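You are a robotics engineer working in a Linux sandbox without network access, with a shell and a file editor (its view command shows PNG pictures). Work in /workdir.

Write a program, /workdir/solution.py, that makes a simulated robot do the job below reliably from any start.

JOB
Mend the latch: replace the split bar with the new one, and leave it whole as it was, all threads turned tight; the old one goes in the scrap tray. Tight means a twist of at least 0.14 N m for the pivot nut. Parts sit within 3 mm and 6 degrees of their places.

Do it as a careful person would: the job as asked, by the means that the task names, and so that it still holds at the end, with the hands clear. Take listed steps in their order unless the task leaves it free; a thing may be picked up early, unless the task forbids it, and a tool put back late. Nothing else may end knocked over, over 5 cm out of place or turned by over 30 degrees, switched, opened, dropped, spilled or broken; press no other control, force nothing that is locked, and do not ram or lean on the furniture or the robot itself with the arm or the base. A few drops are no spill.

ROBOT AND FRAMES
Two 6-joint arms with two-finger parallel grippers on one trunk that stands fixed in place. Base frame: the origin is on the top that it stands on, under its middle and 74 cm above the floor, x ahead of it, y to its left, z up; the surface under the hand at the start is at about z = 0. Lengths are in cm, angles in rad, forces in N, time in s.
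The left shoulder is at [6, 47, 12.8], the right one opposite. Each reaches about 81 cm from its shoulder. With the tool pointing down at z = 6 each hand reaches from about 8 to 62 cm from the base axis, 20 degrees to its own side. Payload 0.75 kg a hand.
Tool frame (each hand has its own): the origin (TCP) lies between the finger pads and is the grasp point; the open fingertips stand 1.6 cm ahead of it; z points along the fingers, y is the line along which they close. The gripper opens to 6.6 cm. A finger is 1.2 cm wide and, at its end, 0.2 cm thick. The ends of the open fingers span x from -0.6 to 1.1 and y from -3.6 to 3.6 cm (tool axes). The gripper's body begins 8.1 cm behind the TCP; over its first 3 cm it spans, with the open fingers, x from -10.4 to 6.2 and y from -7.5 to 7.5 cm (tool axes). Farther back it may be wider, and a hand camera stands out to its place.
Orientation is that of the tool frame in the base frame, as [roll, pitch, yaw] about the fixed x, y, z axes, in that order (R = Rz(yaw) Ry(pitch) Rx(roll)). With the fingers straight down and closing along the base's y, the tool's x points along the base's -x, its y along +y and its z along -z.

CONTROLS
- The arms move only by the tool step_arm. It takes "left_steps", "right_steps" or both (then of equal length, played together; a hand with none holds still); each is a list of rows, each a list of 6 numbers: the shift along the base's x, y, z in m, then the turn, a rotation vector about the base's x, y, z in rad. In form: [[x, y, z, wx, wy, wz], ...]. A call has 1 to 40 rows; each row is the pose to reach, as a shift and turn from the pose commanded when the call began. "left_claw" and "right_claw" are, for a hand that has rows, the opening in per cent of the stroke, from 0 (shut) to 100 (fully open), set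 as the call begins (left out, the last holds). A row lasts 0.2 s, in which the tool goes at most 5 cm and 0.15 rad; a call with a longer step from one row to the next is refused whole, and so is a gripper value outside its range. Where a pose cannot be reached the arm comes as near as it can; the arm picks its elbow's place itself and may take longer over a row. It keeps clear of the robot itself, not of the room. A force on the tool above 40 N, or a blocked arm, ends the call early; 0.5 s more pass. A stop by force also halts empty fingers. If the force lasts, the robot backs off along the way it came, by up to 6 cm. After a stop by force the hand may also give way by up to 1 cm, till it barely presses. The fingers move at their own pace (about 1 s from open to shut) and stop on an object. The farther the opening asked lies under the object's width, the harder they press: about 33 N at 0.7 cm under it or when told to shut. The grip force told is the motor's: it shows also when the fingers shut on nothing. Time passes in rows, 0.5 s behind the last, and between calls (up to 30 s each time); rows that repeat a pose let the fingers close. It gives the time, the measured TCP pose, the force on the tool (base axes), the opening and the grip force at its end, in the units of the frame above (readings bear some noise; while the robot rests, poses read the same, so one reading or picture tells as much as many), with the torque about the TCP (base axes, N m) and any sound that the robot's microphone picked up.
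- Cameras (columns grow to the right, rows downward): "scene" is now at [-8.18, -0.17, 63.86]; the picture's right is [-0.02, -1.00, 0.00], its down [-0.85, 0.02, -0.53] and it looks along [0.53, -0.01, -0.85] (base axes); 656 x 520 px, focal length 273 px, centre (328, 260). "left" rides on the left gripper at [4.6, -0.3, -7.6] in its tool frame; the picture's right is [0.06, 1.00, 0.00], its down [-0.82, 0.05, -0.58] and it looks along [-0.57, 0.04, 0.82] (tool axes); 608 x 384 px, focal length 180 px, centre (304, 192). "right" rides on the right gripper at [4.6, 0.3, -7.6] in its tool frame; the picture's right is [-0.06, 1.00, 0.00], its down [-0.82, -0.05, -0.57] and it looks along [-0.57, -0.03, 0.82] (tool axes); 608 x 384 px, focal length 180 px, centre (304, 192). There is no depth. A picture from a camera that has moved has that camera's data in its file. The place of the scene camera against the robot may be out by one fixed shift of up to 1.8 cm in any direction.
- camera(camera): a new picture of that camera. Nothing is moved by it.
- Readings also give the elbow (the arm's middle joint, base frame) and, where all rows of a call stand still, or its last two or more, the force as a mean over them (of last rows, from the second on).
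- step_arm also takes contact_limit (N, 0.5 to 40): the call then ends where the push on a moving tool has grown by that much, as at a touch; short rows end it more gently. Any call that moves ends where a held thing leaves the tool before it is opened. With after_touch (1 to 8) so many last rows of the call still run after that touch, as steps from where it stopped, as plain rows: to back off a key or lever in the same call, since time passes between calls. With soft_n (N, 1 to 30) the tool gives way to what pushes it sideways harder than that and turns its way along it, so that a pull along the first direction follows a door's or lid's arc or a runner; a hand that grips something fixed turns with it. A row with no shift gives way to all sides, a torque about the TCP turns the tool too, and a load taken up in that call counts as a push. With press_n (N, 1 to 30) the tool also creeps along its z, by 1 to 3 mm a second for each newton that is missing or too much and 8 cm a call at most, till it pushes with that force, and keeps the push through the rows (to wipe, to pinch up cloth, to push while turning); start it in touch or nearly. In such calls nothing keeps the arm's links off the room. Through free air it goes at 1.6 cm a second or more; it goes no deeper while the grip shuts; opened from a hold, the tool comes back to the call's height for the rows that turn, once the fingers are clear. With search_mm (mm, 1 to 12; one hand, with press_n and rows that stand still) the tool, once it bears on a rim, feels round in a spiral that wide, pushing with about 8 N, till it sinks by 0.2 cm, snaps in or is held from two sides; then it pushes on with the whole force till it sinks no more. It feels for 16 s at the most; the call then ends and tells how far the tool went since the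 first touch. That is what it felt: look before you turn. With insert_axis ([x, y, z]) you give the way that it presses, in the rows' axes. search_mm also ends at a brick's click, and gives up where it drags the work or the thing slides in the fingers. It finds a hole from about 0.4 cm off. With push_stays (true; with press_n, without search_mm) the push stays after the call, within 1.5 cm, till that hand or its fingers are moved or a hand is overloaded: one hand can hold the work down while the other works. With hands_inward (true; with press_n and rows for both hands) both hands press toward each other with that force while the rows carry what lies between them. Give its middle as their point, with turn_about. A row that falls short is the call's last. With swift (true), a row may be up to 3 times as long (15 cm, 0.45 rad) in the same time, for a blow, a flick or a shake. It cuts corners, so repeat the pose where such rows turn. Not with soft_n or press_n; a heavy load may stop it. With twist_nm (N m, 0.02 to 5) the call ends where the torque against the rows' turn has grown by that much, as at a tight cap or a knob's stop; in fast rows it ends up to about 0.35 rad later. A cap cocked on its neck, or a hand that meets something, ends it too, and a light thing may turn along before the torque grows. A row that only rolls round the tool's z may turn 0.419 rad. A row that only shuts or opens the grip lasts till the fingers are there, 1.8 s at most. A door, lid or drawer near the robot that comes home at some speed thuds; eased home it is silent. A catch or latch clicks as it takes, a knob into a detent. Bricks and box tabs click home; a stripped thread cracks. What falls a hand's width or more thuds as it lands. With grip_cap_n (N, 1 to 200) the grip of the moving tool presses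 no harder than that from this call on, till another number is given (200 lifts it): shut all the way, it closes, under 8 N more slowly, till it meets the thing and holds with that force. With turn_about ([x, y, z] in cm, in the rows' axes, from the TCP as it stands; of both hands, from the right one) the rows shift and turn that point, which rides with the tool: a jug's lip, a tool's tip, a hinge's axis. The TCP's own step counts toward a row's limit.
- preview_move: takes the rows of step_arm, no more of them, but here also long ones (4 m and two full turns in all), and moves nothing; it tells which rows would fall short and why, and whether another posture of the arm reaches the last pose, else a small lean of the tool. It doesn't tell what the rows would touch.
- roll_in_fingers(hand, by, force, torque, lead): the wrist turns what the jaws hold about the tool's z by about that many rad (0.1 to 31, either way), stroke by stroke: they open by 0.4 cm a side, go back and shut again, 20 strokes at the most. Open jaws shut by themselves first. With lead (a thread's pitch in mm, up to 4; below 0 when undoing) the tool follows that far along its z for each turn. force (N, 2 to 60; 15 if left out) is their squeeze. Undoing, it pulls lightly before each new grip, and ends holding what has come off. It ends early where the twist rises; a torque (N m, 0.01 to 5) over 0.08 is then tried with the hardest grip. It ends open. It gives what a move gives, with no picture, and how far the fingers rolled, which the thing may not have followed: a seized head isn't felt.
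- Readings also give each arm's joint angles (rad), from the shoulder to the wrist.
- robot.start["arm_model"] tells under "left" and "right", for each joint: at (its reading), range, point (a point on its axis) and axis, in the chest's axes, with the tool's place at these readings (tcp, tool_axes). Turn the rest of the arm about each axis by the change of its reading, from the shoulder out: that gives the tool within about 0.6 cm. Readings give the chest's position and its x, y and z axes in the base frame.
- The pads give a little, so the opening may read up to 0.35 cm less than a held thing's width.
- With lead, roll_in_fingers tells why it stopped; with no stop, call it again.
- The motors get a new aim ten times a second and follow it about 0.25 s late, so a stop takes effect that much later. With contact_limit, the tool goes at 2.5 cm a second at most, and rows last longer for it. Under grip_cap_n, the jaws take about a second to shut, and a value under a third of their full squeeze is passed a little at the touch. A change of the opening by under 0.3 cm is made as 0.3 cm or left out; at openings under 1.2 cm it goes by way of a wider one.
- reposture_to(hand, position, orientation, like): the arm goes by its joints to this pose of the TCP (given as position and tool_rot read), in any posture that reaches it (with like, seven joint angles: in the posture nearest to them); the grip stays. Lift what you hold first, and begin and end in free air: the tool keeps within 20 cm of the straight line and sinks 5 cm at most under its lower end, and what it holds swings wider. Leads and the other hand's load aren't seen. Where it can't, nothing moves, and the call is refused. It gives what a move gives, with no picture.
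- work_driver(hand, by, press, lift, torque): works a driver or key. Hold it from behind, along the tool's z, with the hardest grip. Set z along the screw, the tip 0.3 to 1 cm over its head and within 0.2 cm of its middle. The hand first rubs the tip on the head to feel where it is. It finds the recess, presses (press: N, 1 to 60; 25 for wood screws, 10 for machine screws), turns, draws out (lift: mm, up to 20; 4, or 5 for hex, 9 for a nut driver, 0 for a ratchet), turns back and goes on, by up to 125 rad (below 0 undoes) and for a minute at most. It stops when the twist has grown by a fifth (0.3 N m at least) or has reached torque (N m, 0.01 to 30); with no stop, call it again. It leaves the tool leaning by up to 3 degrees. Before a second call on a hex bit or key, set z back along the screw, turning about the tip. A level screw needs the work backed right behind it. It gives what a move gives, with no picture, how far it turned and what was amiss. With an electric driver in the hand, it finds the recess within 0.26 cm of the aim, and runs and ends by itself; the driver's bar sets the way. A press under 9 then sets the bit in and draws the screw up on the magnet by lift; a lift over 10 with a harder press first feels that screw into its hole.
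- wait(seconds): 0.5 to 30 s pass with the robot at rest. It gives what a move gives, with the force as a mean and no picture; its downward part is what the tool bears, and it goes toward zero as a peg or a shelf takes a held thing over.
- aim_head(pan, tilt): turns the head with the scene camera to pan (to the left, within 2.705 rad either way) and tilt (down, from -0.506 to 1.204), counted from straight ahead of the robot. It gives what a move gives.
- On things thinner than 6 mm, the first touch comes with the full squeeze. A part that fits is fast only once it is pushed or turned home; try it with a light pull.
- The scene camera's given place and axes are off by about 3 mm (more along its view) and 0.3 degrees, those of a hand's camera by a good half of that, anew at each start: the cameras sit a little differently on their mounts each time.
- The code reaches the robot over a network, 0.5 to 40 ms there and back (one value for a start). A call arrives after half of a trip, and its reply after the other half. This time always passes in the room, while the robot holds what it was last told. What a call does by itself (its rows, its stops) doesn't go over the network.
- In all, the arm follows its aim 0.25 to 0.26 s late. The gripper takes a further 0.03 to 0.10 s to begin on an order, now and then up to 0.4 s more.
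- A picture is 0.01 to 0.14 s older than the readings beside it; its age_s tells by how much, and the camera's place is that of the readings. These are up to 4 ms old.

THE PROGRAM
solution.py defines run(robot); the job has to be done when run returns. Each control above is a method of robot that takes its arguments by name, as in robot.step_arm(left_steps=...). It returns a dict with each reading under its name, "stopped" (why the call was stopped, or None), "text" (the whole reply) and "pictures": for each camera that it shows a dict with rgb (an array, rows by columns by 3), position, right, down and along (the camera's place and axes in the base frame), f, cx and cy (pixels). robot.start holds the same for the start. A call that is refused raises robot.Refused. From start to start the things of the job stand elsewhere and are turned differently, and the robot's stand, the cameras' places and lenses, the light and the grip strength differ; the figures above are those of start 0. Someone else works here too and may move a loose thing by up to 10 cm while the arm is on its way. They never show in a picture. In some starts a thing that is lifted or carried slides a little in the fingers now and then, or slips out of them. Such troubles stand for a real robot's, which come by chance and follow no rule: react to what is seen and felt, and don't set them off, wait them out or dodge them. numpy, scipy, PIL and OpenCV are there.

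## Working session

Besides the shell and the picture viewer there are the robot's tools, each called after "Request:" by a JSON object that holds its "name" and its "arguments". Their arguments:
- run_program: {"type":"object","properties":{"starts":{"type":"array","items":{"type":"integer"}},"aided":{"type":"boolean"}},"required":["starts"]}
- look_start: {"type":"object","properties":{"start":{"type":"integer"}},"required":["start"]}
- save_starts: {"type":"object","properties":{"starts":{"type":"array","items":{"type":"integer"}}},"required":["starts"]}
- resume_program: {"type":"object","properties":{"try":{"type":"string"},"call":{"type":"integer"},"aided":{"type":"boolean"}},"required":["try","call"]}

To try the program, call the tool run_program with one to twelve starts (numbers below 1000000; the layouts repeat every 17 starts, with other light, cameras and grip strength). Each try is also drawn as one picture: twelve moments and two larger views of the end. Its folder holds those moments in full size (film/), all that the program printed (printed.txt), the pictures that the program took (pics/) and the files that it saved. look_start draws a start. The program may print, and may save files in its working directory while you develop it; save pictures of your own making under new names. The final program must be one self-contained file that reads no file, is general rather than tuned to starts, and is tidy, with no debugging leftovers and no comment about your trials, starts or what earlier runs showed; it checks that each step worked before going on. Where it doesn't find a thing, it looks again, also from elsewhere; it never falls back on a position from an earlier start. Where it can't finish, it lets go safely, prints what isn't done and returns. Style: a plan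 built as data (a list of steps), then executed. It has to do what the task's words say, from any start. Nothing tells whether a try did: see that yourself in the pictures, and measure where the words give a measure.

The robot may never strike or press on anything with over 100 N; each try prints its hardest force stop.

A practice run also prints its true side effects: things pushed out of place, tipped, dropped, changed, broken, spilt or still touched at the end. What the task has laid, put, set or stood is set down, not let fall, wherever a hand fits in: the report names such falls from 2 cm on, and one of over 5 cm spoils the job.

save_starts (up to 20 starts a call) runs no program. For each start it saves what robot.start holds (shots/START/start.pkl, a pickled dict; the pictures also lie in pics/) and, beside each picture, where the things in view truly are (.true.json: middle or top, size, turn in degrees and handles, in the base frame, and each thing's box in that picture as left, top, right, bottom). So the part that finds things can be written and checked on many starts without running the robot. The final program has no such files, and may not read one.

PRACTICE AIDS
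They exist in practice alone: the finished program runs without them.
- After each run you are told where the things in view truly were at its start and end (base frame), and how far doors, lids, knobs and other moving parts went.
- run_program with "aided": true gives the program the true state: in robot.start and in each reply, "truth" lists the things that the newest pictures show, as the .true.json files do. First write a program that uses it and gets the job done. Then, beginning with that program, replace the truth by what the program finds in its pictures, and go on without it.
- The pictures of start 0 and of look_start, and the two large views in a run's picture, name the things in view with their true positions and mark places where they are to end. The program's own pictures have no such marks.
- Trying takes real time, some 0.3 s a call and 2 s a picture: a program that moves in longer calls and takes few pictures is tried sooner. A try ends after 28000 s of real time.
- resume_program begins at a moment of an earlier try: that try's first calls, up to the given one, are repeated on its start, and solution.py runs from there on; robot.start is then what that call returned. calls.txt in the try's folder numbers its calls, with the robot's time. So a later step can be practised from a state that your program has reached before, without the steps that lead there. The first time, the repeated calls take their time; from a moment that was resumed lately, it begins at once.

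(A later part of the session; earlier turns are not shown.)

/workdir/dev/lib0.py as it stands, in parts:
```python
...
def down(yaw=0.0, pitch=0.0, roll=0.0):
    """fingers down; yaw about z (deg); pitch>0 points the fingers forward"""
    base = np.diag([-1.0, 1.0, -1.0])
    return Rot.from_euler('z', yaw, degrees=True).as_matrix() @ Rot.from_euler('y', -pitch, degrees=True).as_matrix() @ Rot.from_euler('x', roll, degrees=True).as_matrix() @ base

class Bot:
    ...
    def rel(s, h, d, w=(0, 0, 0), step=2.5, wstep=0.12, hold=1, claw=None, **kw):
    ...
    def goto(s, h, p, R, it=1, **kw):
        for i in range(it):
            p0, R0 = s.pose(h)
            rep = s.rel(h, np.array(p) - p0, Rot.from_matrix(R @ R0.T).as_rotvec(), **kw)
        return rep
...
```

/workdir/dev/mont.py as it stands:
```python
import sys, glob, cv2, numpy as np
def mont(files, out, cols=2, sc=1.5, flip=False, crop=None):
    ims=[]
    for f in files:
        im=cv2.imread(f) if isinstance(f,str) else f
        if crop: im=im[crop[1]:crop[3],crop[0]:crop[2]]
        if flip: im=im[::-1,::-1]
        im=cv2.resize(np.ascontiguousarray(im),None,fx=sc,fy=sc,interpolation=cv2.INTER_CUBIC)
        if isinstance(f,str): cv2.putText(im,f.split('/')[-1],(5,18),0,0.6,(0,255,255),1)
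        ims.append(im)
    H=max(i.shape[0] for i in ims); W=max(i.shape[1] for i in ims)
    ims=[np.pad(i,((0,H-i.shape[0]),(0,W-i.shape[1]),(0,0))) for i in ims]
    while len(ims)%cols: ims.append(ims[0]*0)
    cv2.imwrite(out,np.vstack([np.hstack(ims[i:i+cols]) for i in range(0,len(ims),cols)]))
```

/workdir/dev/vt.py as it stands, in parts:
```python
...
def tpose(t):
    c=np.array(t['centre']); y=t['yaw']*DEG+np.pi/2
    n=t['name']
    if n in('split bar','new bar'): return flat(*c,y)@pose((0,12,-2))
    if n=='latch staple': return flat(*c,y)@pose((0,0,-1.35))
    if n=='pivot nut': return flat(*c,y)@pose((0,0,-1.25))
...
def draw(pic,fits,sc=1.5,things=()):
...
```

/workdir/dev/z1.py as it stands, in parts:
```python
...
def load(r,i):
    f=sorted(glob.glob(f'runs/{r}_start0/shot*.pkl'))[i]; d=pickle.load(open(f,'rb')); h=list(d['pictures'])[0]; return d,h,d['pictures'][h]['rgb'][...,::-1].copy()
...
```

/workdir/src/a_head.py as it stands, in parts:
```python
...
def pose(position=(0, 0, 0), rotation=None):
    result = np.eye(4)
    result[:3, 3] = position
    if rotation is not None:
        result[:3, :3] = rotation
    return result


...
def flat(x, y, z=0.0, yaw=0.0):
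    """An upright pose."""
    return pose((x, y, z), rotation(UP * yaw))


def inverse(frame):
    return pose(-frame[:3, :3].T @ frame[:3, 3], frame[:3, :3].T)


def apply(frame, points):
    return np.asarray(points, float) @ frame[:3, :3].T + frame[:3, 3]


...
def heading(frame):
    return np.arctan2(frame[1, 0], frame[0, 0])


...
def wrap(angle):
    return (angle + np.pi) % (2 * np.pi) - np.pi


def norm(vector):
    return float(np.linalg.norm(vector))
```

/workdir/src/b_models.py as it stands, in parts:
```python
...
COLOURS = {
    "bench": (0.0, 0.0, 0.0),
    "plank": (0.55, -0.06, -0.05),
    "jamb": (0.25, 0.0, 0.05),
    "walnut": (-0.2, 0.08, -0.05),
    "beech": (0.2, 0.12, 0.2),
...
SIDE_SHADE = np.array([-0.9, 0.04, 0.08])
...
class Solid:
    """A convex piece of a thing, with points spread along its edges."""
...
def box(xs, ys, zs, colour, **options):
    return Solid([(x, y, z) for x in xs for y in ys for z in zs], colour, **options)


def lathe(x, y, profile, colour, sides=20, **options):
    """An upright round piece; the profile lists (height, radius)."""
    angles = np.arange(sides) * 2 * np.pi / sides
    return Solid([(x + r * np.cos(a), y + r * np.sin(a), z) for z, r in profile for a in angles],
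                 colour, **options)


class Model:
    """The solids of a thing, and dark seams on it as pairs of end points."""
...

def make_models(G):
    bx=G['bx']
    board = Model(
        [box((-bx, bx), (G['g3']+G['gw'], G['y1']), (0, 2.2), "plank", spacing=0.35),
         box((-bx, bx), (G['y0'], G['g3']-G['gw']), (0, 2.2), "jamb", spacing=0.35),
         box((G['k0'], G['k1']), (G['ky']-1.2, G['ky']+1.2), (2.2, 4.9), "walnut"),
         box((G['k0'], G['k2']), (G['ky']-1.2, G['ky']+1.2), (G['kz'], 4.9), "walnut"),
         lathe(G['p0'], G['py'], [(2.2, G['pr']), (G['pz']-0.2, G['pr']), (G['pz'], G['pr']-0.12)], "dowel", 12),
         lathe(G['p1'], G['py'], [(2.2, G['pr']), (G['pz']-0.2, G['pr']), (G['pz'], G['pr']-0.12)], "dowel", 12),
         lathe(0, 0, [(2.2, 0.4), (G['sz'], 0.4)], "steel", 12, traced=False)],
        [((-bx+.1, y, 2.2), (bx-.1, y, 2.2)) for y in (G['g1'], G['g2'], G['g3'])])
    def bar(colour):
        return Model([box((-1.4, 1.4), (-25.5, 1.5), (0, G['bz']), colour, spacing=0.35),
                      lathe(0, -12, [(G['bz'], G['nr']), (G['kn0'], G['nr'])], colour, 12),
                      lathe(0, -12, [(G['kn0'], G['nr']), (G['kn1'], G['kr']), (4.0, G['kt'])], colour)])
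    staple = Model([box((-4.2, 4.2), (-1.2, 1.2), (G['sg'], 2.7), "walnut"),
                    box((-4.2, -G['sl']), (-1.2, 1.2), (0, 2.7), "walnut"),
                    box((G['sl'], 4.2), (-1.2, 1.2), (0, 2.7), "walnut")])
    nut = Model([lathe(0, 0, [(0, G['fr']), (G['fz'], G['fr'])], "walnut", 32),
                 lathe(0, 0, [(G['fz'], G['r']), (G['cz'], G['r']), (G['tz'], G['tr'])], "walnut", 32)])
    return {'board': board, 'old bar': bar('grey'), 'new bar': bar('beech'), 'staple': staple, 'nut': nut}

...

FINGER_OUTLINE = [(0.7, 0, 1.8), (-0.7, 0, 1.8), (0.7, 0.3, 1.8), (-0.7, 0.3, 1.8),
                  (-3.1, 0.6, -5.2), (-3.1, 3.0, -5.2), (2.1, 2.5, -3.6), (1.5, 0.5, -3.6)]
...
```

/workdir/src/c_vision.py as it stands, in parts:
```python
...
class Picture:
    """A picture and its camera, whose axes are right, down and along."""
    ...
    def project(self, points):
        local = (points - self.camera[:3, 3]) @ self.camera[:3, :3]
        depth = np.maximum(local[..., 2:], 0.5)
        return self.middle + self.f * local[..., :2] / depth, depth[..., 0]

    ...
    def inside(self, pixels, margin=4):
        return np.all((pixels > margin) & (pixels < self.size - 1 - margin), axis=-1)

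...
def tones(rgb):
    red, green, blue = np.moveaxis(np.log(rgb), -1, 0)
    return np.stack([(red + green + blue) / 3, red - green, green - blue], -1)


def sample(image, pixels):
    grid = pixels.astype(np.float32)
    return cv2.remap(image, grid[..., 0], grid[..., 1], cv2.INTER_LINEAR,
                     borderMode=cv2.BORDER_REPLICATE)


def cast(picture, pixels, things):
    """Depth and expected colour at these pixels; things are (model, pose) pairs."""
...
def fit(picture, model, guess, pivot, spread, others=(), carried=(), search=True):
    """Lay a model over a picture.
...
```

```bash
cd /workdir; python3 - <<'E'
s=open('src/b_models.py').read()
i=s.index('def make_models(G):')
s=s[:i]+'''def bar_model(colour):
    return Model([box((-1.4, 1.4), (-25.5, 1.5), (0, 1.48), colour, spacing=0.35),
                  lathe(0, -10.4, [(1.48, 0.65), (2.2, 0.65)], colour, 12),
                  lathe(0, -10.4, [(2.2, 0.65), (3.3, 1.2), (4.0, 0.9)], colour)])


def tray_model():
    rim = [(x * 3.6 + 1.4 * np.cos(a), y * 13.6 + 1.4 * np.sin(a))
           for turn, (x, y) in enumerate(((1, 1), (-1, 1), (-1, -1), (1, -1)))
           for a in (turn + np.array([0, 0.5, 1])) * np.pi / 2]
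    walls = [Solid([(x * scale, y * scale, z) for x, y in (rim[k - 1], rim[k]) for z in (0, 3)
                    for scale in (1, 0.99)], "red", spacing=0.6) for k in range(len(rim))]
    return Model(walls + [Solid([(x, y, z) for x, y in rim for z in (0, 0.4)], "red", traced=False)])


# The board's origin is under the stud and the bars' in their holes; the latch points along -y.
MODELS = {
    "board": Model(
        [box((-7.47, 7.47), (-27, 5.5), (0, 2.2), "plank", spacing=0.35),
         box((-5.85, -1.42), (-25.8, -23.45), (2.2, 4.87), "walnut"),
         box((-5.85, 0.4), (-25.8, -23.45), (3.88, 4.87), "walnut"),
         lathe(-2.48, -16, [(2.2, 0.36), (3.35, 0.36)], "dowel", 12),
         lathe(3.72, -16, [(2.2, 0.36), (3.35, 0.36)], "dowel", 12),
         lathe(0, 0, [(2.2, 0.4), (4.7, 0.4)], "steel", 12, traced=False)],
        [((-7.3, y, 2.2), (7.3, y, 2.2)) for y in (-3.66, -12.86, -22.13)]),
    "tray": tray_model(),
    "old bar": bar_model("grey"),
    "new bar": bar_model("beech"),
    "staple": Model([box((-4.17, 4.17), (-1.18, 1.18), (1.7, 2.7), "walnut"),
                     box((-4.17, -2.0), (-1.18, 1.18), (0, 2.7), "walnut"),
                     box((2.1, 4.17), (-1.18, 1.18), (0, 2.7), "walnut")]),
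    "nut": Model([lathe(0, 0, [(0, 1.84), (0.35, 1.84)], "walnut", 32),
                  lathe(0, 0, [(0.35, 1.58), (2.1, 1.58), (2.5, 1.32)], "walnut", 32)]),
}

'''+s[s.index('FINGER_OUTLINE = '):]
s=s.replace('''    "jamb": (0.25, 0.0, 0.05),\n''','').replace('''    "bench": (0.0, 0.0, 0.0),\n''','')
open('src/b_models.py','w').write(s)
E
cat >> src/c_vision.py <<'E'


CELL = 0.4
BENCH = np.stack(np.meshgrid(np.arange(-4, 62, CELL), np.arange(-62, 48, CELL), indexing="ij"), -1)


def likeness(colours, wanted):
    return np.exp(-0.5 * np.sum(((colours - wanted) / (0.35, 0.07, 0.08)) ** 2, axis=-1))


def bench_view(picture, height):
    """Pixels and colours of the plane at this height, the colours against the bench's."""
    pixels, depth = picture.project(np.dstack([BENCH, np.full(BENCH.shape[:2], height)]))
    seen = picture.inside(pixels) & (depth > 1)
    colours = tones(sample(picture.smooth, pixels))
    front = seen & (np.abs(BENCH - (24, -4)) < (18, 32)).all(-1)
    usual = np.median(colours[front if front.sum() > 500 else seen], axis=0)
    bare = (likeness(colours, usual) > 0.3) * seen * 1.0
    local = [cv2.GaussianBlur(layer, (0, 0), 6 / CELL)
             for layer in ((colours - usual) * bare[..., None], bare)]
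    return pixels, colours - usual - local[0] / (local[1][..., None] + 0.05), seen


def candidates(picture, model, others, floor, count):
    """Upright poses at which the picture has a patch of the model's size and colour."""
    colour = model.solids[0].colour
    low, high = model.corners.min(0), model.corners.max(0)
    middle, half = (low + high) / 2, (high - low)[:2] / 2
    pixels, colours, seen = bench_view(picture, 1.5 + floor(np.zeros(2)))
    behind = cast(picture, pixels.reshape(-1, 2), others)[1].reshape(colours.shape)
    own, known = [np.maximum(likeness(colours, wanted), likeness(colours, wanted + shade))
                  for wanted, shade in ((colour, SIDE_SHADE * 0.6), (behind, SIDE_SHADE * 0.3))]
    evidence = (np.maximum(own - known, 0) * seen).astype(np.float32)
    reach = int(norm(half + 1.5) / CELL)
    offsets = np.moveaxis(np.mgrid[-reach:reach + 1, -reach:reach + 1], 0, -1) * CELL
    yaws = np.arange(0, np.pi, min(0.6 / half.max(), 0.4))
    scores = []
    for yaw in yaws:
        beyond = (np.abs(offsets @ flat(0, 0, 0, yaw)[:2, :2]) - half).max(-1)
        inner, ring = beyond < 0, (beyond > 0.5) & (beyond < 1.5)
        scores.append(cv2.filter2D(evidence, -1, inner / inner.sum() - 0.7 * ring / ring.sum()))
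    best, choice = np.max(scores, axis=0), np.argmax(scores, axis=0)
    for _ in range(count):
        cell = np.unravel_index(best.argmax(), best.shape)
        if best[cell] < 0.08:
            return
        for yaw in (yaws[choice[cell]], yaws[choice[cell]] + np.pi):
            yield flat(*BENCH[cell], floor(BENCH[cell]), yaw) @ flat(*-middle[:2])
        best[np.linalg.norm(BENCH - BENCH[cell], axis=-1) < max(half.max() / 2, 2.5)] = 0
E
cat > dev/t5.py <<'E'
exec(open('/workdir/dev/vt.py').read())
import json
np.set_printoptions(precision=2,suppress=True,linewidth=200)
ims=[]
def centre(name,P):
    c=MODELS[name].corners; return P@pose((*((c.min(0)+c.max(0))/2)[:2],0))
for i in (map(int,sys.argv[1:]) if sys.argv[1:] else range(17)):
    d=pickle.load(open(f'shots/{i}/start.pkl','rb')); th={t['name']:t for t in json.load(open(f'shots/{i}/pics/000_scene.true.json'))['things']}
    pic=Picture(d['pictures']['scene']); others=[]; fits=[]
    for name in ('board','tray','new bar'):
        t0=time.time(); rs=[]
        for g in candidates(pic,MODELS[name],others,lambda p:0,2):
            carried=[(MODELS['old bar'],g@flat(0,0,2.2)),(MODELS['staple'],g@flat(.6,-16,2.2)),(MODELS['nut'],g@flat(0,0,3.7))] if name=='board' else []
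            rs.append(fit(pic,MODELS[name],g,centre(name,g),[1,1,1 if name=='board' else .2,.4*DEG,.4*DEG,2*DEG],others,carried))
        r=max(rs,key=lambda r:r.support); fits.append(r)
        if name=='board':
            s=th['pivot nut']['centre']; T=flat(s[0],s[1]); e=r.pose[:3,3]-T[:3,3]
            sh=e.copy()
            others=[(MODELS[name],r.pose)]+[(MODELS['old bar'],r.pose@flat(0,0,2.2))]
            mv=pose(-e); pic.camera=mv@pic.camera; others=[(m,mv@p) for m,p in others]
        else:
            T=tpose(th['new bar']) if name=='new bar' else flat(*th['scrap tray']['centre'][:2],0,th['scrap tray']['yaw']*DEG+np.pi*0)
            e=centre(name,r.pose)[:3,3]-centre(name,T)[:3,3]; others.append((MODELS[name],r.pose))
        print(i,name,'sup',np.array([q.support for q in rs]),'ext %.0f'%r.extent,'err',e,'yaw %.1f'%(wrap(heading(r.pose)-heading(T))/DEG),'%.1fs'%(time.time()-t0))
    ims.append(draw(pic,fits,1.5)[150:600,150:790])
mont(ims[:9],'v/a.png',3,1)
E
python3 dev/t5.py
```

```text
0 board sup [0.38 0.41 0.38 0.35] ext 44 err [ 18.38 -18.57   0.64] yaw -178.8 2.7s
0 tray sup [0.84 0.84 0.49 0.49] ext 126 err [-18.19  18.76  -0.22] yaw -179.9 1.7s
0 new bar sup [0.74 0.79 0.55 0.52] ext 38 err [-18.19  18.78   0.  ] yaw -0.1 1.1s
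1 board sup [0.53 0.46 0.34 0.4 ] ext 66 err [ 15.74 -18.54   0.35] yaw 179.5 2.8s
1 tray sup [0.89 0.88 0.5  0.5 ] ext 152 err [-17.03  17.79  -0.19] yaw 179.8 1.7s
1 new bar sup [0.96 0.89 0.95 0.88] ext 60 err [-16.79  17.69  -0.05] yaw -0.1 0.8s
2 board sup [0.16 0.14 0.22 0.18] ext 30 err [  4.8  -79.59  -0.3 ] yaw 90.0 2.2sTraceback (most recent call last):
  File "/workdir/dev/t5.py", line 15, in <module>
    r=max(rs,key=lambda r:r.support); fits.append(r)
ValueError: max() iterable argument is empty
```

View /workdir/v/a.png

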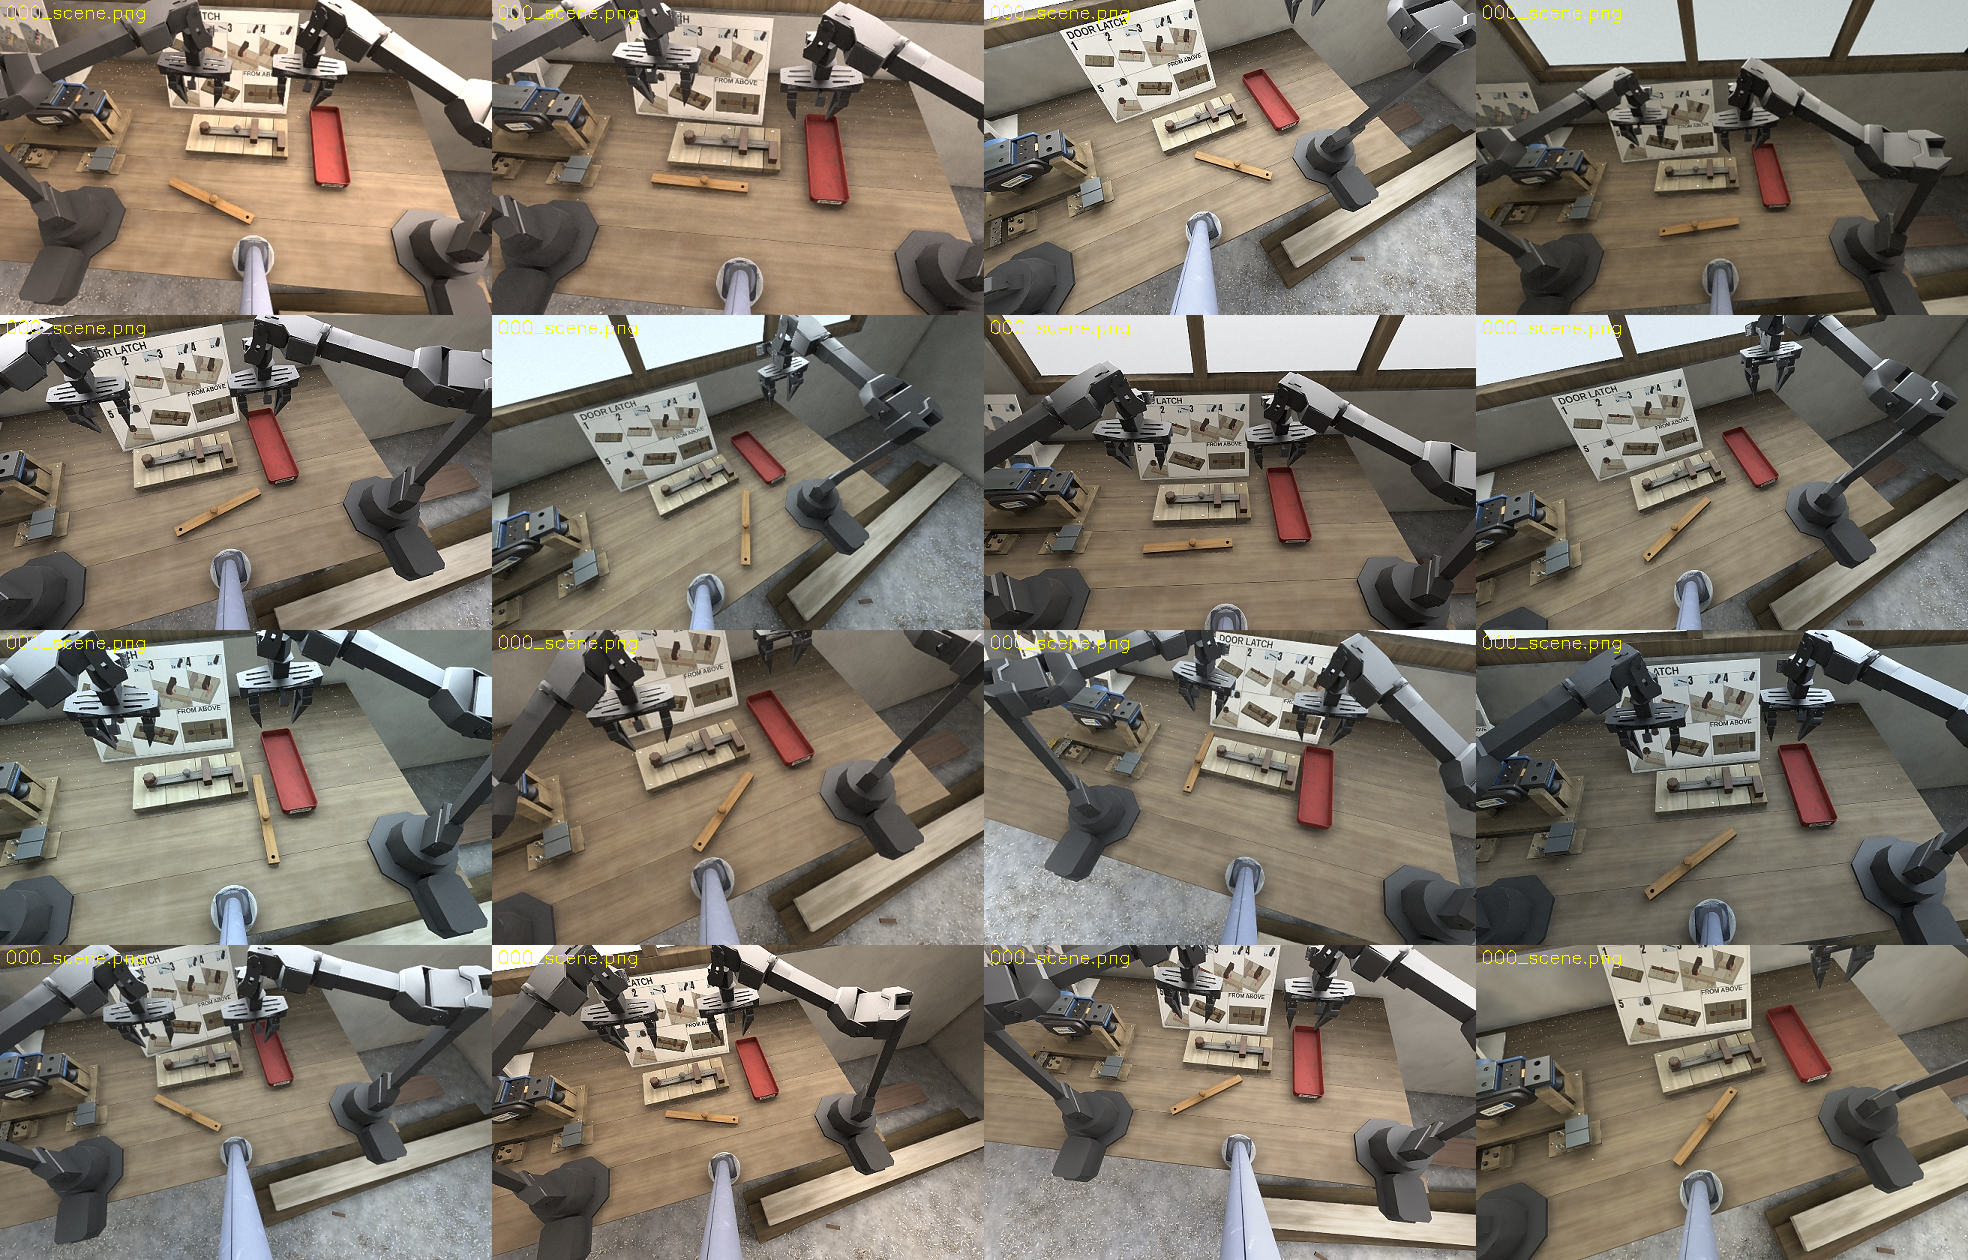

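```bash
cd /workdir; cat > dev/t6.py <<'E'
exec(open('/workdir/dev/vt.py').read())
import json
np.set_printoptions(precision=2,suppress=True,linewidth=200)
ims=[]
for i in range(17):
    d=pickle.load(open(f'shots/{i}/start.pkl','rb')); th={t['name']:t for t in json.load(open(f'shots/{i}/pics/000_scene.true.json'))['things']}
    pic=Picture(d['pictures']['scene'])
    px,c,seen=bench_view(pic,2)
    s=th['pivot nut']['centre']; rel=BENCH-s[:2]
    m=(abs(abs(rel[...,0])-4.5)<1.5)&(rel[...,1]>-12)&(rel[...,1]<3)
    P=tpose(th['new bar']); l=apply(inverse(P),np.dstack([BENCH,BENCH[...,:1]*0])); mb=(abs(l[...,0])<2.5)&(abs(l[...,1]+12)<13)
    cb=c[mb]; cb=cb[cb[:,2]>np.percentile(cb[:,2],70)]
    mt=(abs(BENCH-th['scrap tray']['centre'][:2])<(10,2.5)).all(-1)
    print(i,'plank',np.median(c[m],0),'bar',np.median(cb,0),'tray',np.median(c[mt],0))
    if i<6:
        ims+= [np.clip(128+c[::-1,::-1,k]*g,0,255).astype('u1')[...,None].repeat(3,2) for k,g in enumerate((120,600,600))]
mont(ims,'v/a.png',6,1.2)
E
python3 dev/t6.py
```

```text
0 plank [ 0.26 -0.03 -0.01] bar [0.09 0.13 0.19] tray [-0.15  0.6  -0.11]
1 plank [ 0.28 -0.03 -0.01] bar [0.04 0.12 0.2 ] tray [-0.14  0.56 -0.1 ]
2 plank [ 0.18 -0.02 -0.01] bar [0.05 0.13 0.21] tray [-0.22  0.57 -0.11]
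3 plank [ 0.25 -0.03 -0.03] bar [0.06 0.1  0.18] tray [-0.16  0.54 -0.1 ]
4 plank [ 0.23 -0.02  0.  ] bar [0.04 0.13 0.21] tray [-0.17  0.58 -0.11]
5 plank [ 0.21 -0.02 -0.  ] bar [0.07 0.12 0.19] tray [-0.17  0.6  -0.11]
6 plank [ 0.18 -0.02 -0.01] bar [0.08 0.12 0.19] tray [-0.21  0.55 -0.11]
7 plank [ 0.24 -0.02 -0.01] bar [0.09 0.11 0.2 ] tray [-0.18  0.59 -0.11]
8 plank [ 0.22 -0.02 -0.01] bar [0.05 0.12 0.2 ] tray [-0.23  0.56 -0.11]
9 plank [ 0.23 -0.02 -0.  ] bar [0.12 0.11 0.19] tray [-0.16  0.57 -0.1 ]
10 plank [ 0.26 -0.03 -0.01] bar [0.06 0.12 0.2 ] tray [-0.16  0.56 -0.11]
11 plank [ 0.26 -0.02 -0.01] bar [-0.01  0.13  0.19] tray [-0.21  0.61 -0.11]
12 plank [ 0.24 -0.02 -0.01] bar [0.03 0.14 0.22] tray [-0.15  0.58 -0.11]
13 plank [ 0.18 -0.01 -0.  ] bar [0.09 0.12 0.2 ] tray [-0.24  0.55 -0.11]
14 plank [ 0.23 -0.02 -0.01] bar [0.09 0.11 0.19] tray [-0.19  0.59 -0.1 ]
15 plank [ 0.22 -0.02 -0.01] bar [-0.13  0.13  0.22] tray [-0.15  0.55 -0.1 ]
16 plank [ 0.23 -0.02 -0.01] bar [0.1  0.12 0.2 ] tray [-0.26  0.62 -0.11]
```

View /workdir/v/a.png

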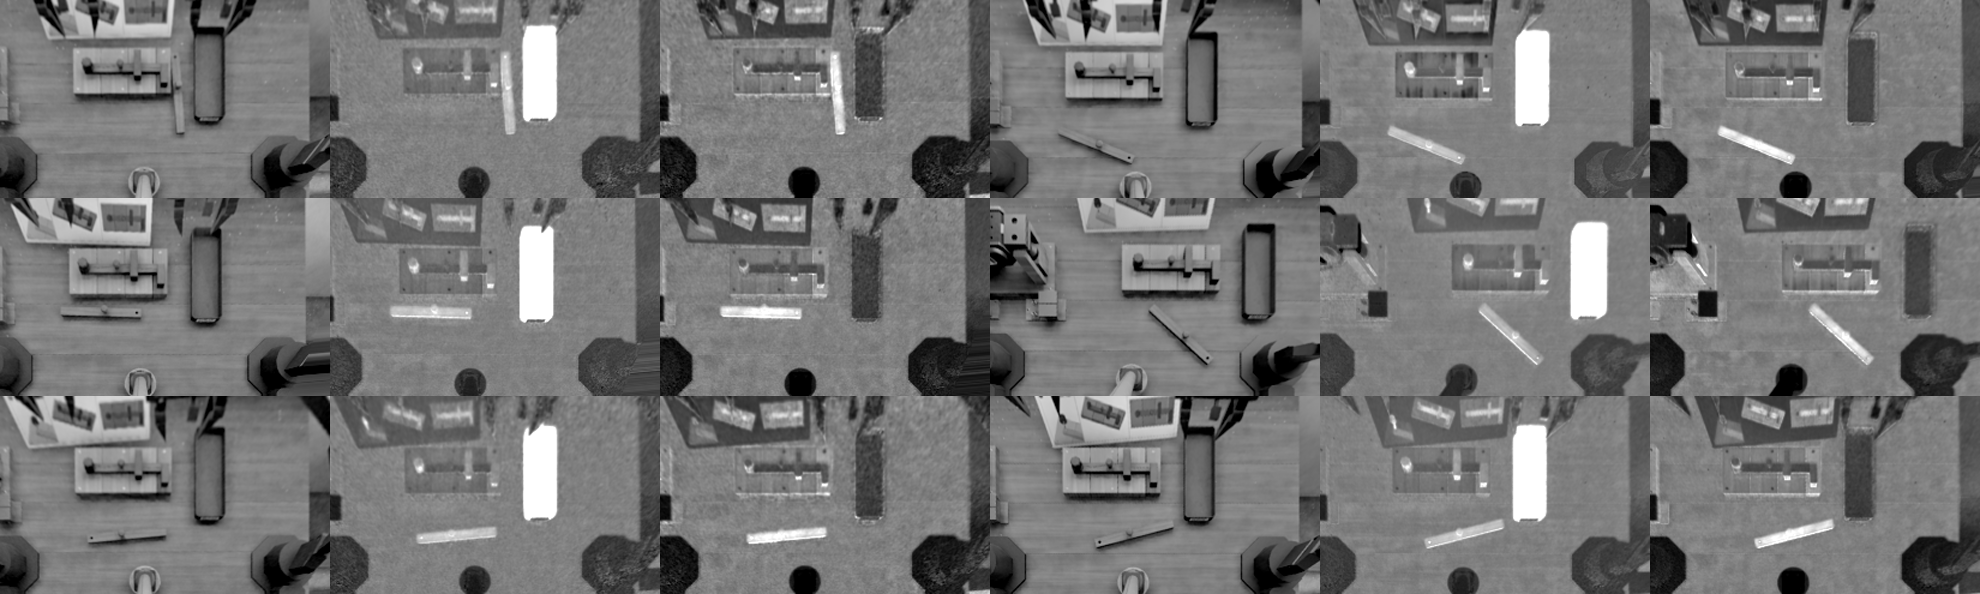

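```bash
cd /workdir; python3 - <<'E'
s=open('src/c_vision.py').read()
s=s[:s.index('CELL = 0.4')]+'''CELL = 0.45
BENCH = np.stack(np.meshgrid(np.arange(-4, 62, CELL), np.arange(-62, 48, CELL), indexing="ij"), -1)


def candidates(picture, model, resting, others, carried, count):
    """The best matches of a thing's drawing with the bench seen from above, as (x, y, yaw).

    `resting` is the thing's pose when it lies centred on the origin.
    """
    def plane(points):
        return picture.project(np.dstack([points, np.full(points.shape[:2], 2.0)]))

    def total(image, kernel):
        return cv2.filter2D(image, -1, kernel, borderType=cv2.BORDER_CONSTANT)

    pixels, depth = plane(BENCH)
    seen = picture.inside(pixels) & (depth > 1)
    if seen.sum() < 500:
        return
    colours = tones(sample(picture.smooth, pixels))
    colours -= cast(picture, pixels.reshape(-1, 2), others)[1].reshape(colours.shape)
    colours = (colours - np.median(colours[seen], axis=0)) * seen[..., None] * CHANNEL_WEIGHT
    layers = np.moveaxis(colours, -1, 0).astype(np.float32)
    energy = np.sum(layers ** 2, axis=0)

    half = np.abs(apply(resting, model.corners)).max(0)[:2]
    reach = int(norm(half + 2) / CELL)
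    offsets = np.moveaxis(np.mgrid[-reach:reach + 1, -reach:reach + 1], 0, -1) * CELL
    middle = np.average(BENCH[seen], axis=0, weights=depth[seen] ** -2)
    middle = middle if norm(middle - (28, 0)) > 25 else np.array([28.0, 0.0])
    yaws = np.linspace(0, 2 * np.pi, 4 * int(np.clip(1.3 * half.max(), 3, 15)), endpoint=False)
    scores = []
    for yaw in yaws:
        window = (np.abs(offsets @ flat(0, 0, 0, yaw)[:2, :2]) < half + 2).all(-1)
        place = flat(*middle, 0, yaw) @ resting
        things = [(model, place)] + [(thing, place @ seat) for thing, seat in carried]
        drawing = np.zeros(window.shape + (3,))
        drawing[window] = cast(picture, plane(middle + offsets)[0][window], things)[1]
        drawing = cv2.GaussianBlur(drawing * CHANNEL_WEIGHT, (0, 0), 1)
        drawing = (drawing - drawing[window].mean(0)) * window[..., None]
        mean = window / window.sum()
        spread = total(energy, mean) - sum(total(layer, mean) ** 2 for layer in layers)
        match = sum(total(layer, drawing[..., k] / window.sum()) for k, layer in enumerate(layers))
        scores.append(2 * match / (spread + np.sum(drawing ** 2) / window.sum()))
    best, choice = np.max(scores, axis=0), np.argmax(scores, axis=0)
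    for _ in range(count):
        cell = np.unravel_index(best.argmax(), best.shape)
        if best[cell] < 0.1:
            return
        yield (*BENCH[cell], yaws[choice[cell]], best[cell])
        best[np.linalg.norm(BENCH - BENCH[cell], axis=-1) < max(half.max() / 2, 2.5)] = 0
'''
open('src/c_vision.py','w').write(s)
E
cat > dev/t5.py <<'E'
exec(open('/workdir/dev/vt.py').read())
import json
np.set_printoptions(precision=2,suppress=True,linewidth=200)
ims=[]
def mid(name): c=MODELS[name].corners; return pose((*((c.min(0)+c.max(0))/2)[:2],0))
def centre(name,P): return P@mid(name)
for i in (map(int,sys.argv[1:]) if sys.argv[1:] else range(17)):
    d=pickle.load(open(f'shots/{i}/start.pkl','rb')); th={t['name']:t for t in json.load(open(f'shots/{i}/pics/000_scene.true.json'))['things']}
    pic=Picture(d['pictures']['scene']); others=[]; fits=[]
    for name in ('board','tray','new bar'):
        t0=time.time(); rs=[]; sc=[]
        seats=[(MODELS['old bar'],flat(0,0,2.2)),(MODELS['staple'],flat(.6,-16,2.2)),(MODELS['nut'],flat(0,0,3.7))] if name=='board' else []
        for x,y,yaw,s in candidates(pic,MODELS[name],inverse(mid(name)),others,seats,2):
          sc.append(s)
          for fl in (0,np.pi):
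            g=flat(x,y,0,yaw+fl)@inverse(mid(name))
            rs.append(fit(pic,MODELS[name],g,centre(name,g),[1,1,1 if name=='board' else .2,.4*DEG,.4*DEG,2*DEG],others,[(m,g@p) for m,p in seats]))
        r=max(rs,key=lambda r:r.support); fits.append(r)
        if name=='board':
            s=th['pivot nut']['centre']; T=flat(s[0],s[1]); e=r.pose[:3,3]-T[:3,3]
            others=[(MODELS[name],r.pose)]+[(m,r.pose@p) for m,p in seats]
            mv=pose(-e); pic.camera=mv@pic.camera; others=[(m,mv@p) for m,p in others]
        else:
            T=tpose(th['new bar']) if name=='new bar' else flat(*th['scrap tray']['centre'][:2],0,th['scrap tray']['yaw']*DEG+np.pi*0)
            e=centre(name,r.pose)[:3,3]-centre(name,T)[:3,3]; others.append((MODELS[name],r.pose))
        print(i,name,'ncc',np.array(sc),'sup',np.array([q.support for q in rs]),'ext %.0f'%r.extent,'err',e,'yaw %.1f'%(wrap(heading(r.pose)-heading(T))/DEG),'%.1fs'%(time.time()-t0))
    ims.append(draw(pic,fits,1.5)[150:600,150:790])
mont(ims[:9],'v/a.png',3,1)
E
rm v/a.png; python3 dev/t5.py
```

```text
0 board ncc [0.75 0.47] sup [0.84 0.57 0.35 0.47] ext 114 err [ 0.55 -0.11 -0.27] yaw 0.2 5.0s
0 tray ncc [0.9  0.56] sup [0.86 0.86 0.45 0.45] ext 128 err [ 0.24  0.   -0.07] yaw -179.8 3.7s
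0 new bar ncc [0.79 0.55] sup [0.79 0.73 0.51 0.46] ext 37 err [0.08 0.17 0.02] yaw 0.2 2.2s
1 board ncc [0.79 0.49] sup [0.91 0.66 0.39 0.54] ext 141 err [-0.91 -0.91 -0.14] yaw -0.2 5.0s
1 tray ncc [0.87 0.54] sup [0.89 0.89 0.45 0.45] ext 152 err [-0.14  0.01 -0.06] yaw 179.9 3.9s
1 new bar ncc [0.84 0.63] sup [0.95 0.89 0.64 0.64] ext 59 err [-0.02  0.06  0.02] yaw -0.1 1.9s
2 board ncc [0.77 0.44] sup [0.76 0.49 0.28 0.41] ext 126 err [-0.52  1.03  0.1 ] yaw -0.0 3.9s
2 tray ncc [0.89 0.57] sup [0.85 0.85 0.47 0.47] ext 159 err [ 0.01  0.1  -0.1 ] yaw -179.9 3.4s
2 new bar ncc [0.85 0.62] sup [0.96 0.88 0.8  0.63] ext 89 err [0.06 0.01 0.02] yaw 0.4 2.6s
3 board ncc [0.76 0.45] sup [0.85 0.57 0.32 0.5 ] ext 111 err [0.73 0.25 0.12] yaw -0.1 3.8s
3 tray ncc [0.79 0.45] sup [0.9  0.9  0.51 0.51] ext 134 err [-0.11 -0.01 -0.03] yaw -0.2 3.2s
3 new bar ncc [0.8  0.57] sup [0.99 0.9  0.8  0.64] ext 74 err [-0.01  0.12  0.01] yaw -0.5 2.4s
4 board ncc [0.75 0.41] sup [0.76 0.57 0.34 0.44] ext 96 err [-0.29 -0.48 -0.77] yaw 0.2 4.7s
4 tray ncc [0.87 0.58] sup [0.86 0.86 0.46 0.46] ext 119 err [ 0.22  0.08 -0.08] yaw -179.8 3.4s
4 new bar ncc [0.85 0.62] sup [0.99 0.91 0.79 0.64] ext 75 err [ 0.07 -0.03 -0.  ] yaw 0.4 2.4s
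5 board ncc [0.74 0.42] sup [0.81 0.53 0.42 0.53] ext 126 err [-0.8  -0.01 -0.02] yaw 0.0 4.4s
5 tray ncc [0.9  0.57] sup [0.87 0.87 0.5  0.5 ] ext 140 err [ 0.    0.02 -0.07] yaw -179.9 3.1s
5 new bar ncc [0.81 0.59] sup [0.99 0.9  0.64 0.63] ext 88 err [-0.07 -0.07 -0.01] yaw -0.5 1.9s
6 board ncc [0.73 0.42] sup [0.8  0.53 0.48 0.51] ext 98 err [ 0.32  0.2  -0.38] yaw 0.0 3.8s
6 tray ncc [0.85 0.5 ] sup [0.85 0.84 0.51 0.51] ext 115 err [-0.11  0.08 -0.05] yaw -179.8 2.8s
6 new bar ncc [0.85 0.65] sup [0.94 0.88 0.57 0.56] ext 48 err [0.02 0.04 0.  ] yaw 0.7 1.6s
7 board ncc [0.77 0.46] sup [0.82 0.54 0.3  0.43] ext 120 err [-1.04  0.52 -0.36] yaw 0.2 3.4s
7 tray ncc [0.89 0.56] sup [0.9  0.9  0.47 0.47] ext 146 err [ 0.13  0.02 -0.06] yaw -179.7 2.6s
7 new bar ncc [0.78 0.59] sup [0.98 0.9  0.67 0.68] ext 83 err [0.03 0.04 0.  ] yaw 0.4 2.0s
8 board ncc [0.76 0.46] sup [0.91 0.61 0.56 0.6 ] ext 120 err [-0.7   0.92 -0.86] yaw -0.2 4.1s
8 tray ncc [0.86 0.51] sup [0.87 0.87 0.49 0.49] ext 130 err [-0.23  0.1  -0.09] yaw -179.9 3.8s
8 new bar ncc [0.86 0.64] sup [0.99 0.9  0.81 0.63] ext 80 err [0.02 0.09 0.  ] yaw 0.2 2.2s
9 board ncc [0.77 0.47] sup [0.84 0.56 0.44 0.56] ext 142 err [-0.94 -0.04 -0.46] yaw 0.3 3.5s
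9 tray ncc [0.89 0.55] sup [0.9  0.9  0.46 0.46] ext 163 err [ 0.2  -0.01 -0.01] yaw 0.4 2.8s
9 new bar ncc [0.83 0.62] sup [0.9  0.83 0.54 0.54] ext 58 err [0.17 0.01 0.02] yaw 0.3 2.0s
10 board ncc [0.77 0.45] sup [0.79 0.5  0.29 0.45] ext 124 err [-0.09 -0.69 -0.44] yaw -0.1 4.3s
10 tray ncc [0.84 0.51] sup [0.81 0.81 0.45 0.45] ext 146 err [-0.09  0.08 -0.08] yaw 179.9 2.6s
10 new bar ncc [0.86 0.6 ] sup [0.97 0.87 0.77 0.59] ext 62 err [-0.07  0.08 -0.01] yaw 0.2 1.7s
11 board ncc [0.67 0.41] sup [0.77 0.5  0.36 0.42] ext 113 err [-0.77  0.58 -0.69] yaw 0.3 3.2s
11 tray ncc [0.89 0.56] sup [0.9  0.9  0.42 0.42] ext 154 err [ 0.11  0.04 -0.03] yaw 0.0 2.7s
11 new bar ncc [0.85 0.61] sup [0.95 0.86 0.55 0.53] ext 50 err [-0.   -0.11  0.01] yaw -0.2 1.7s
12 board ncc [0.7  0.39] sup [0.9  0.63 0.42 0.35] ext 145 err [-0.67  0.39 -0.33] yaw 0.0 4.3s
12 tray ncc [0.85 0.51] sup [0.86 0.85 0.43 0.44] ext 164 err [-0.02  0.08 -0.13] yaw -179.8 3.2s
12 new bar ncc [0.82 0.62] sup [0.98 0.88 0.69 0.71] ext 101 err [ 0.03  0.01 -0.02] yaw -0.6 2.2s
13 board ncc [0.75 0.41] sup [0.74 0.49 0.25 0.39] ext 97 err [-0.79 -0.65 -0.61] yaw -0.2 4.2s
13 tray ncc [0.65 0.56] sup [0.74 0.74 0.52 0.52] ext 105 err [-0.17  0.07 -0.06] yaw -0.0 3.5s
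13 new bar ncc [0.84 0.62] sup [0.78 0.75 0.45 0.46] ext 38 err [-0.1   0.17  0.01] yaw -1.5 2.2s
14 board ncc [0.81 0.48] sup [0.85 0.56 0.35 0.48] ext 110 err [-0.94  0.29 -0.91] yaw 0.2 4.2s
14 tray ncc [0.9  0.56] sup [0.9  0.9  0.47 0.47] ext 122 err [ 0.2   0.01 -0.06] yaw -179.8 3.1s
14 new bar ncc [0.79 0.59] sup [0.98 0.92 0.71 0.69] ext 67 err [-0.01 -0.05 -0.  ] yaw 0.3 2.6s
15 board ncc [0.73 0.38] sup [0.8  0.57 0.33 0.45] ext 109 err [ 0.23 -0.55 -0.47] yaw 0.2 3.7s
15 tray ncc [0.87 0.54] sup [0.89 0.89 0.46 0.46] ext 135 err [ 0.12 -0.   -0.07] yaw -179.6 2.8s
15 new bar ncc [0.88 0.66] sup [0.98 0.89 0.81 0.65] ext 71 err [-0.04  0.06 -0.  ] yaw -0.3 2.2s
16 board ncc [0.78 0.46] sup [0.76 0.49 0.27 0.42] ext 118 err [-0.24 -0.32 -0.38] yaw -0.2 4.2s
16 tray ncc [0.83 0.47] sup [0.77 0.77 0.48 0.48] ext 140 err [-0.28  0.05  0.07] yaw 179.7 3.9s
16 new bar ncc [0.86 0.6 ] sup [0.96 0.87 0.55 0.55] ext 62 err [-0.04  0.29  0.01] yaw -0.3 2.5s
```

```bash
cd /workdir; cat > dev/e7.py <<'E'
def run(robot):
    b = Bot(robot); log=[]
    b.goto('right',[24,-36,25],down(0))
    cmd_p, cmd_R = b.pose('left')
    rng=np.random.default_rng(1)
    def go(p,R,hold=1):
        nonlocal cmd_p,cmd_R
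        rep=b.rel('left',p-cmd_p,Rot.from_matrix(R@cmd_R.T).as_rotvec(),hold=hold)
        cmd_p,cmd_R=np.array(p,float),R
        log.append((cmd_p,cmd_R,dict((k,v) for k,v in rep.items() if k!='pictures')))
    for base,yaw in (([37.7,14,12],-90),([38.3,2,12],0)):
        base=np.array(base,float); R=down(yaw)
        go(base,R)
        for ax in range(3):
            for k in (1,2,3,4,3,2,1,0,-1,-2,-3,-4,-3,-2,-1,0):
                go(base+np.eye(3)[ax]*.3*k,R)
        for k in range(25):
            go(base+rng.normal(size=3)*.6,Rot.from_rotvec(rng.normal(size=3)*.02).as_matrix()@R)
        go(base,R); 
        for k in range(3): go(base,R,5)
        for k in (1,2,3,4,3,2,1,0,-1,-2): go(base,Rot.from_rotvec([0,0,.01*k]).as_matrix()@R)
    pickle.dump((robot.start['arm_model'],log),open('ident.pkl','wb'))
E
cat dev/lib0.py dev/e7.py > solution.py
```

```text
(no output)
```

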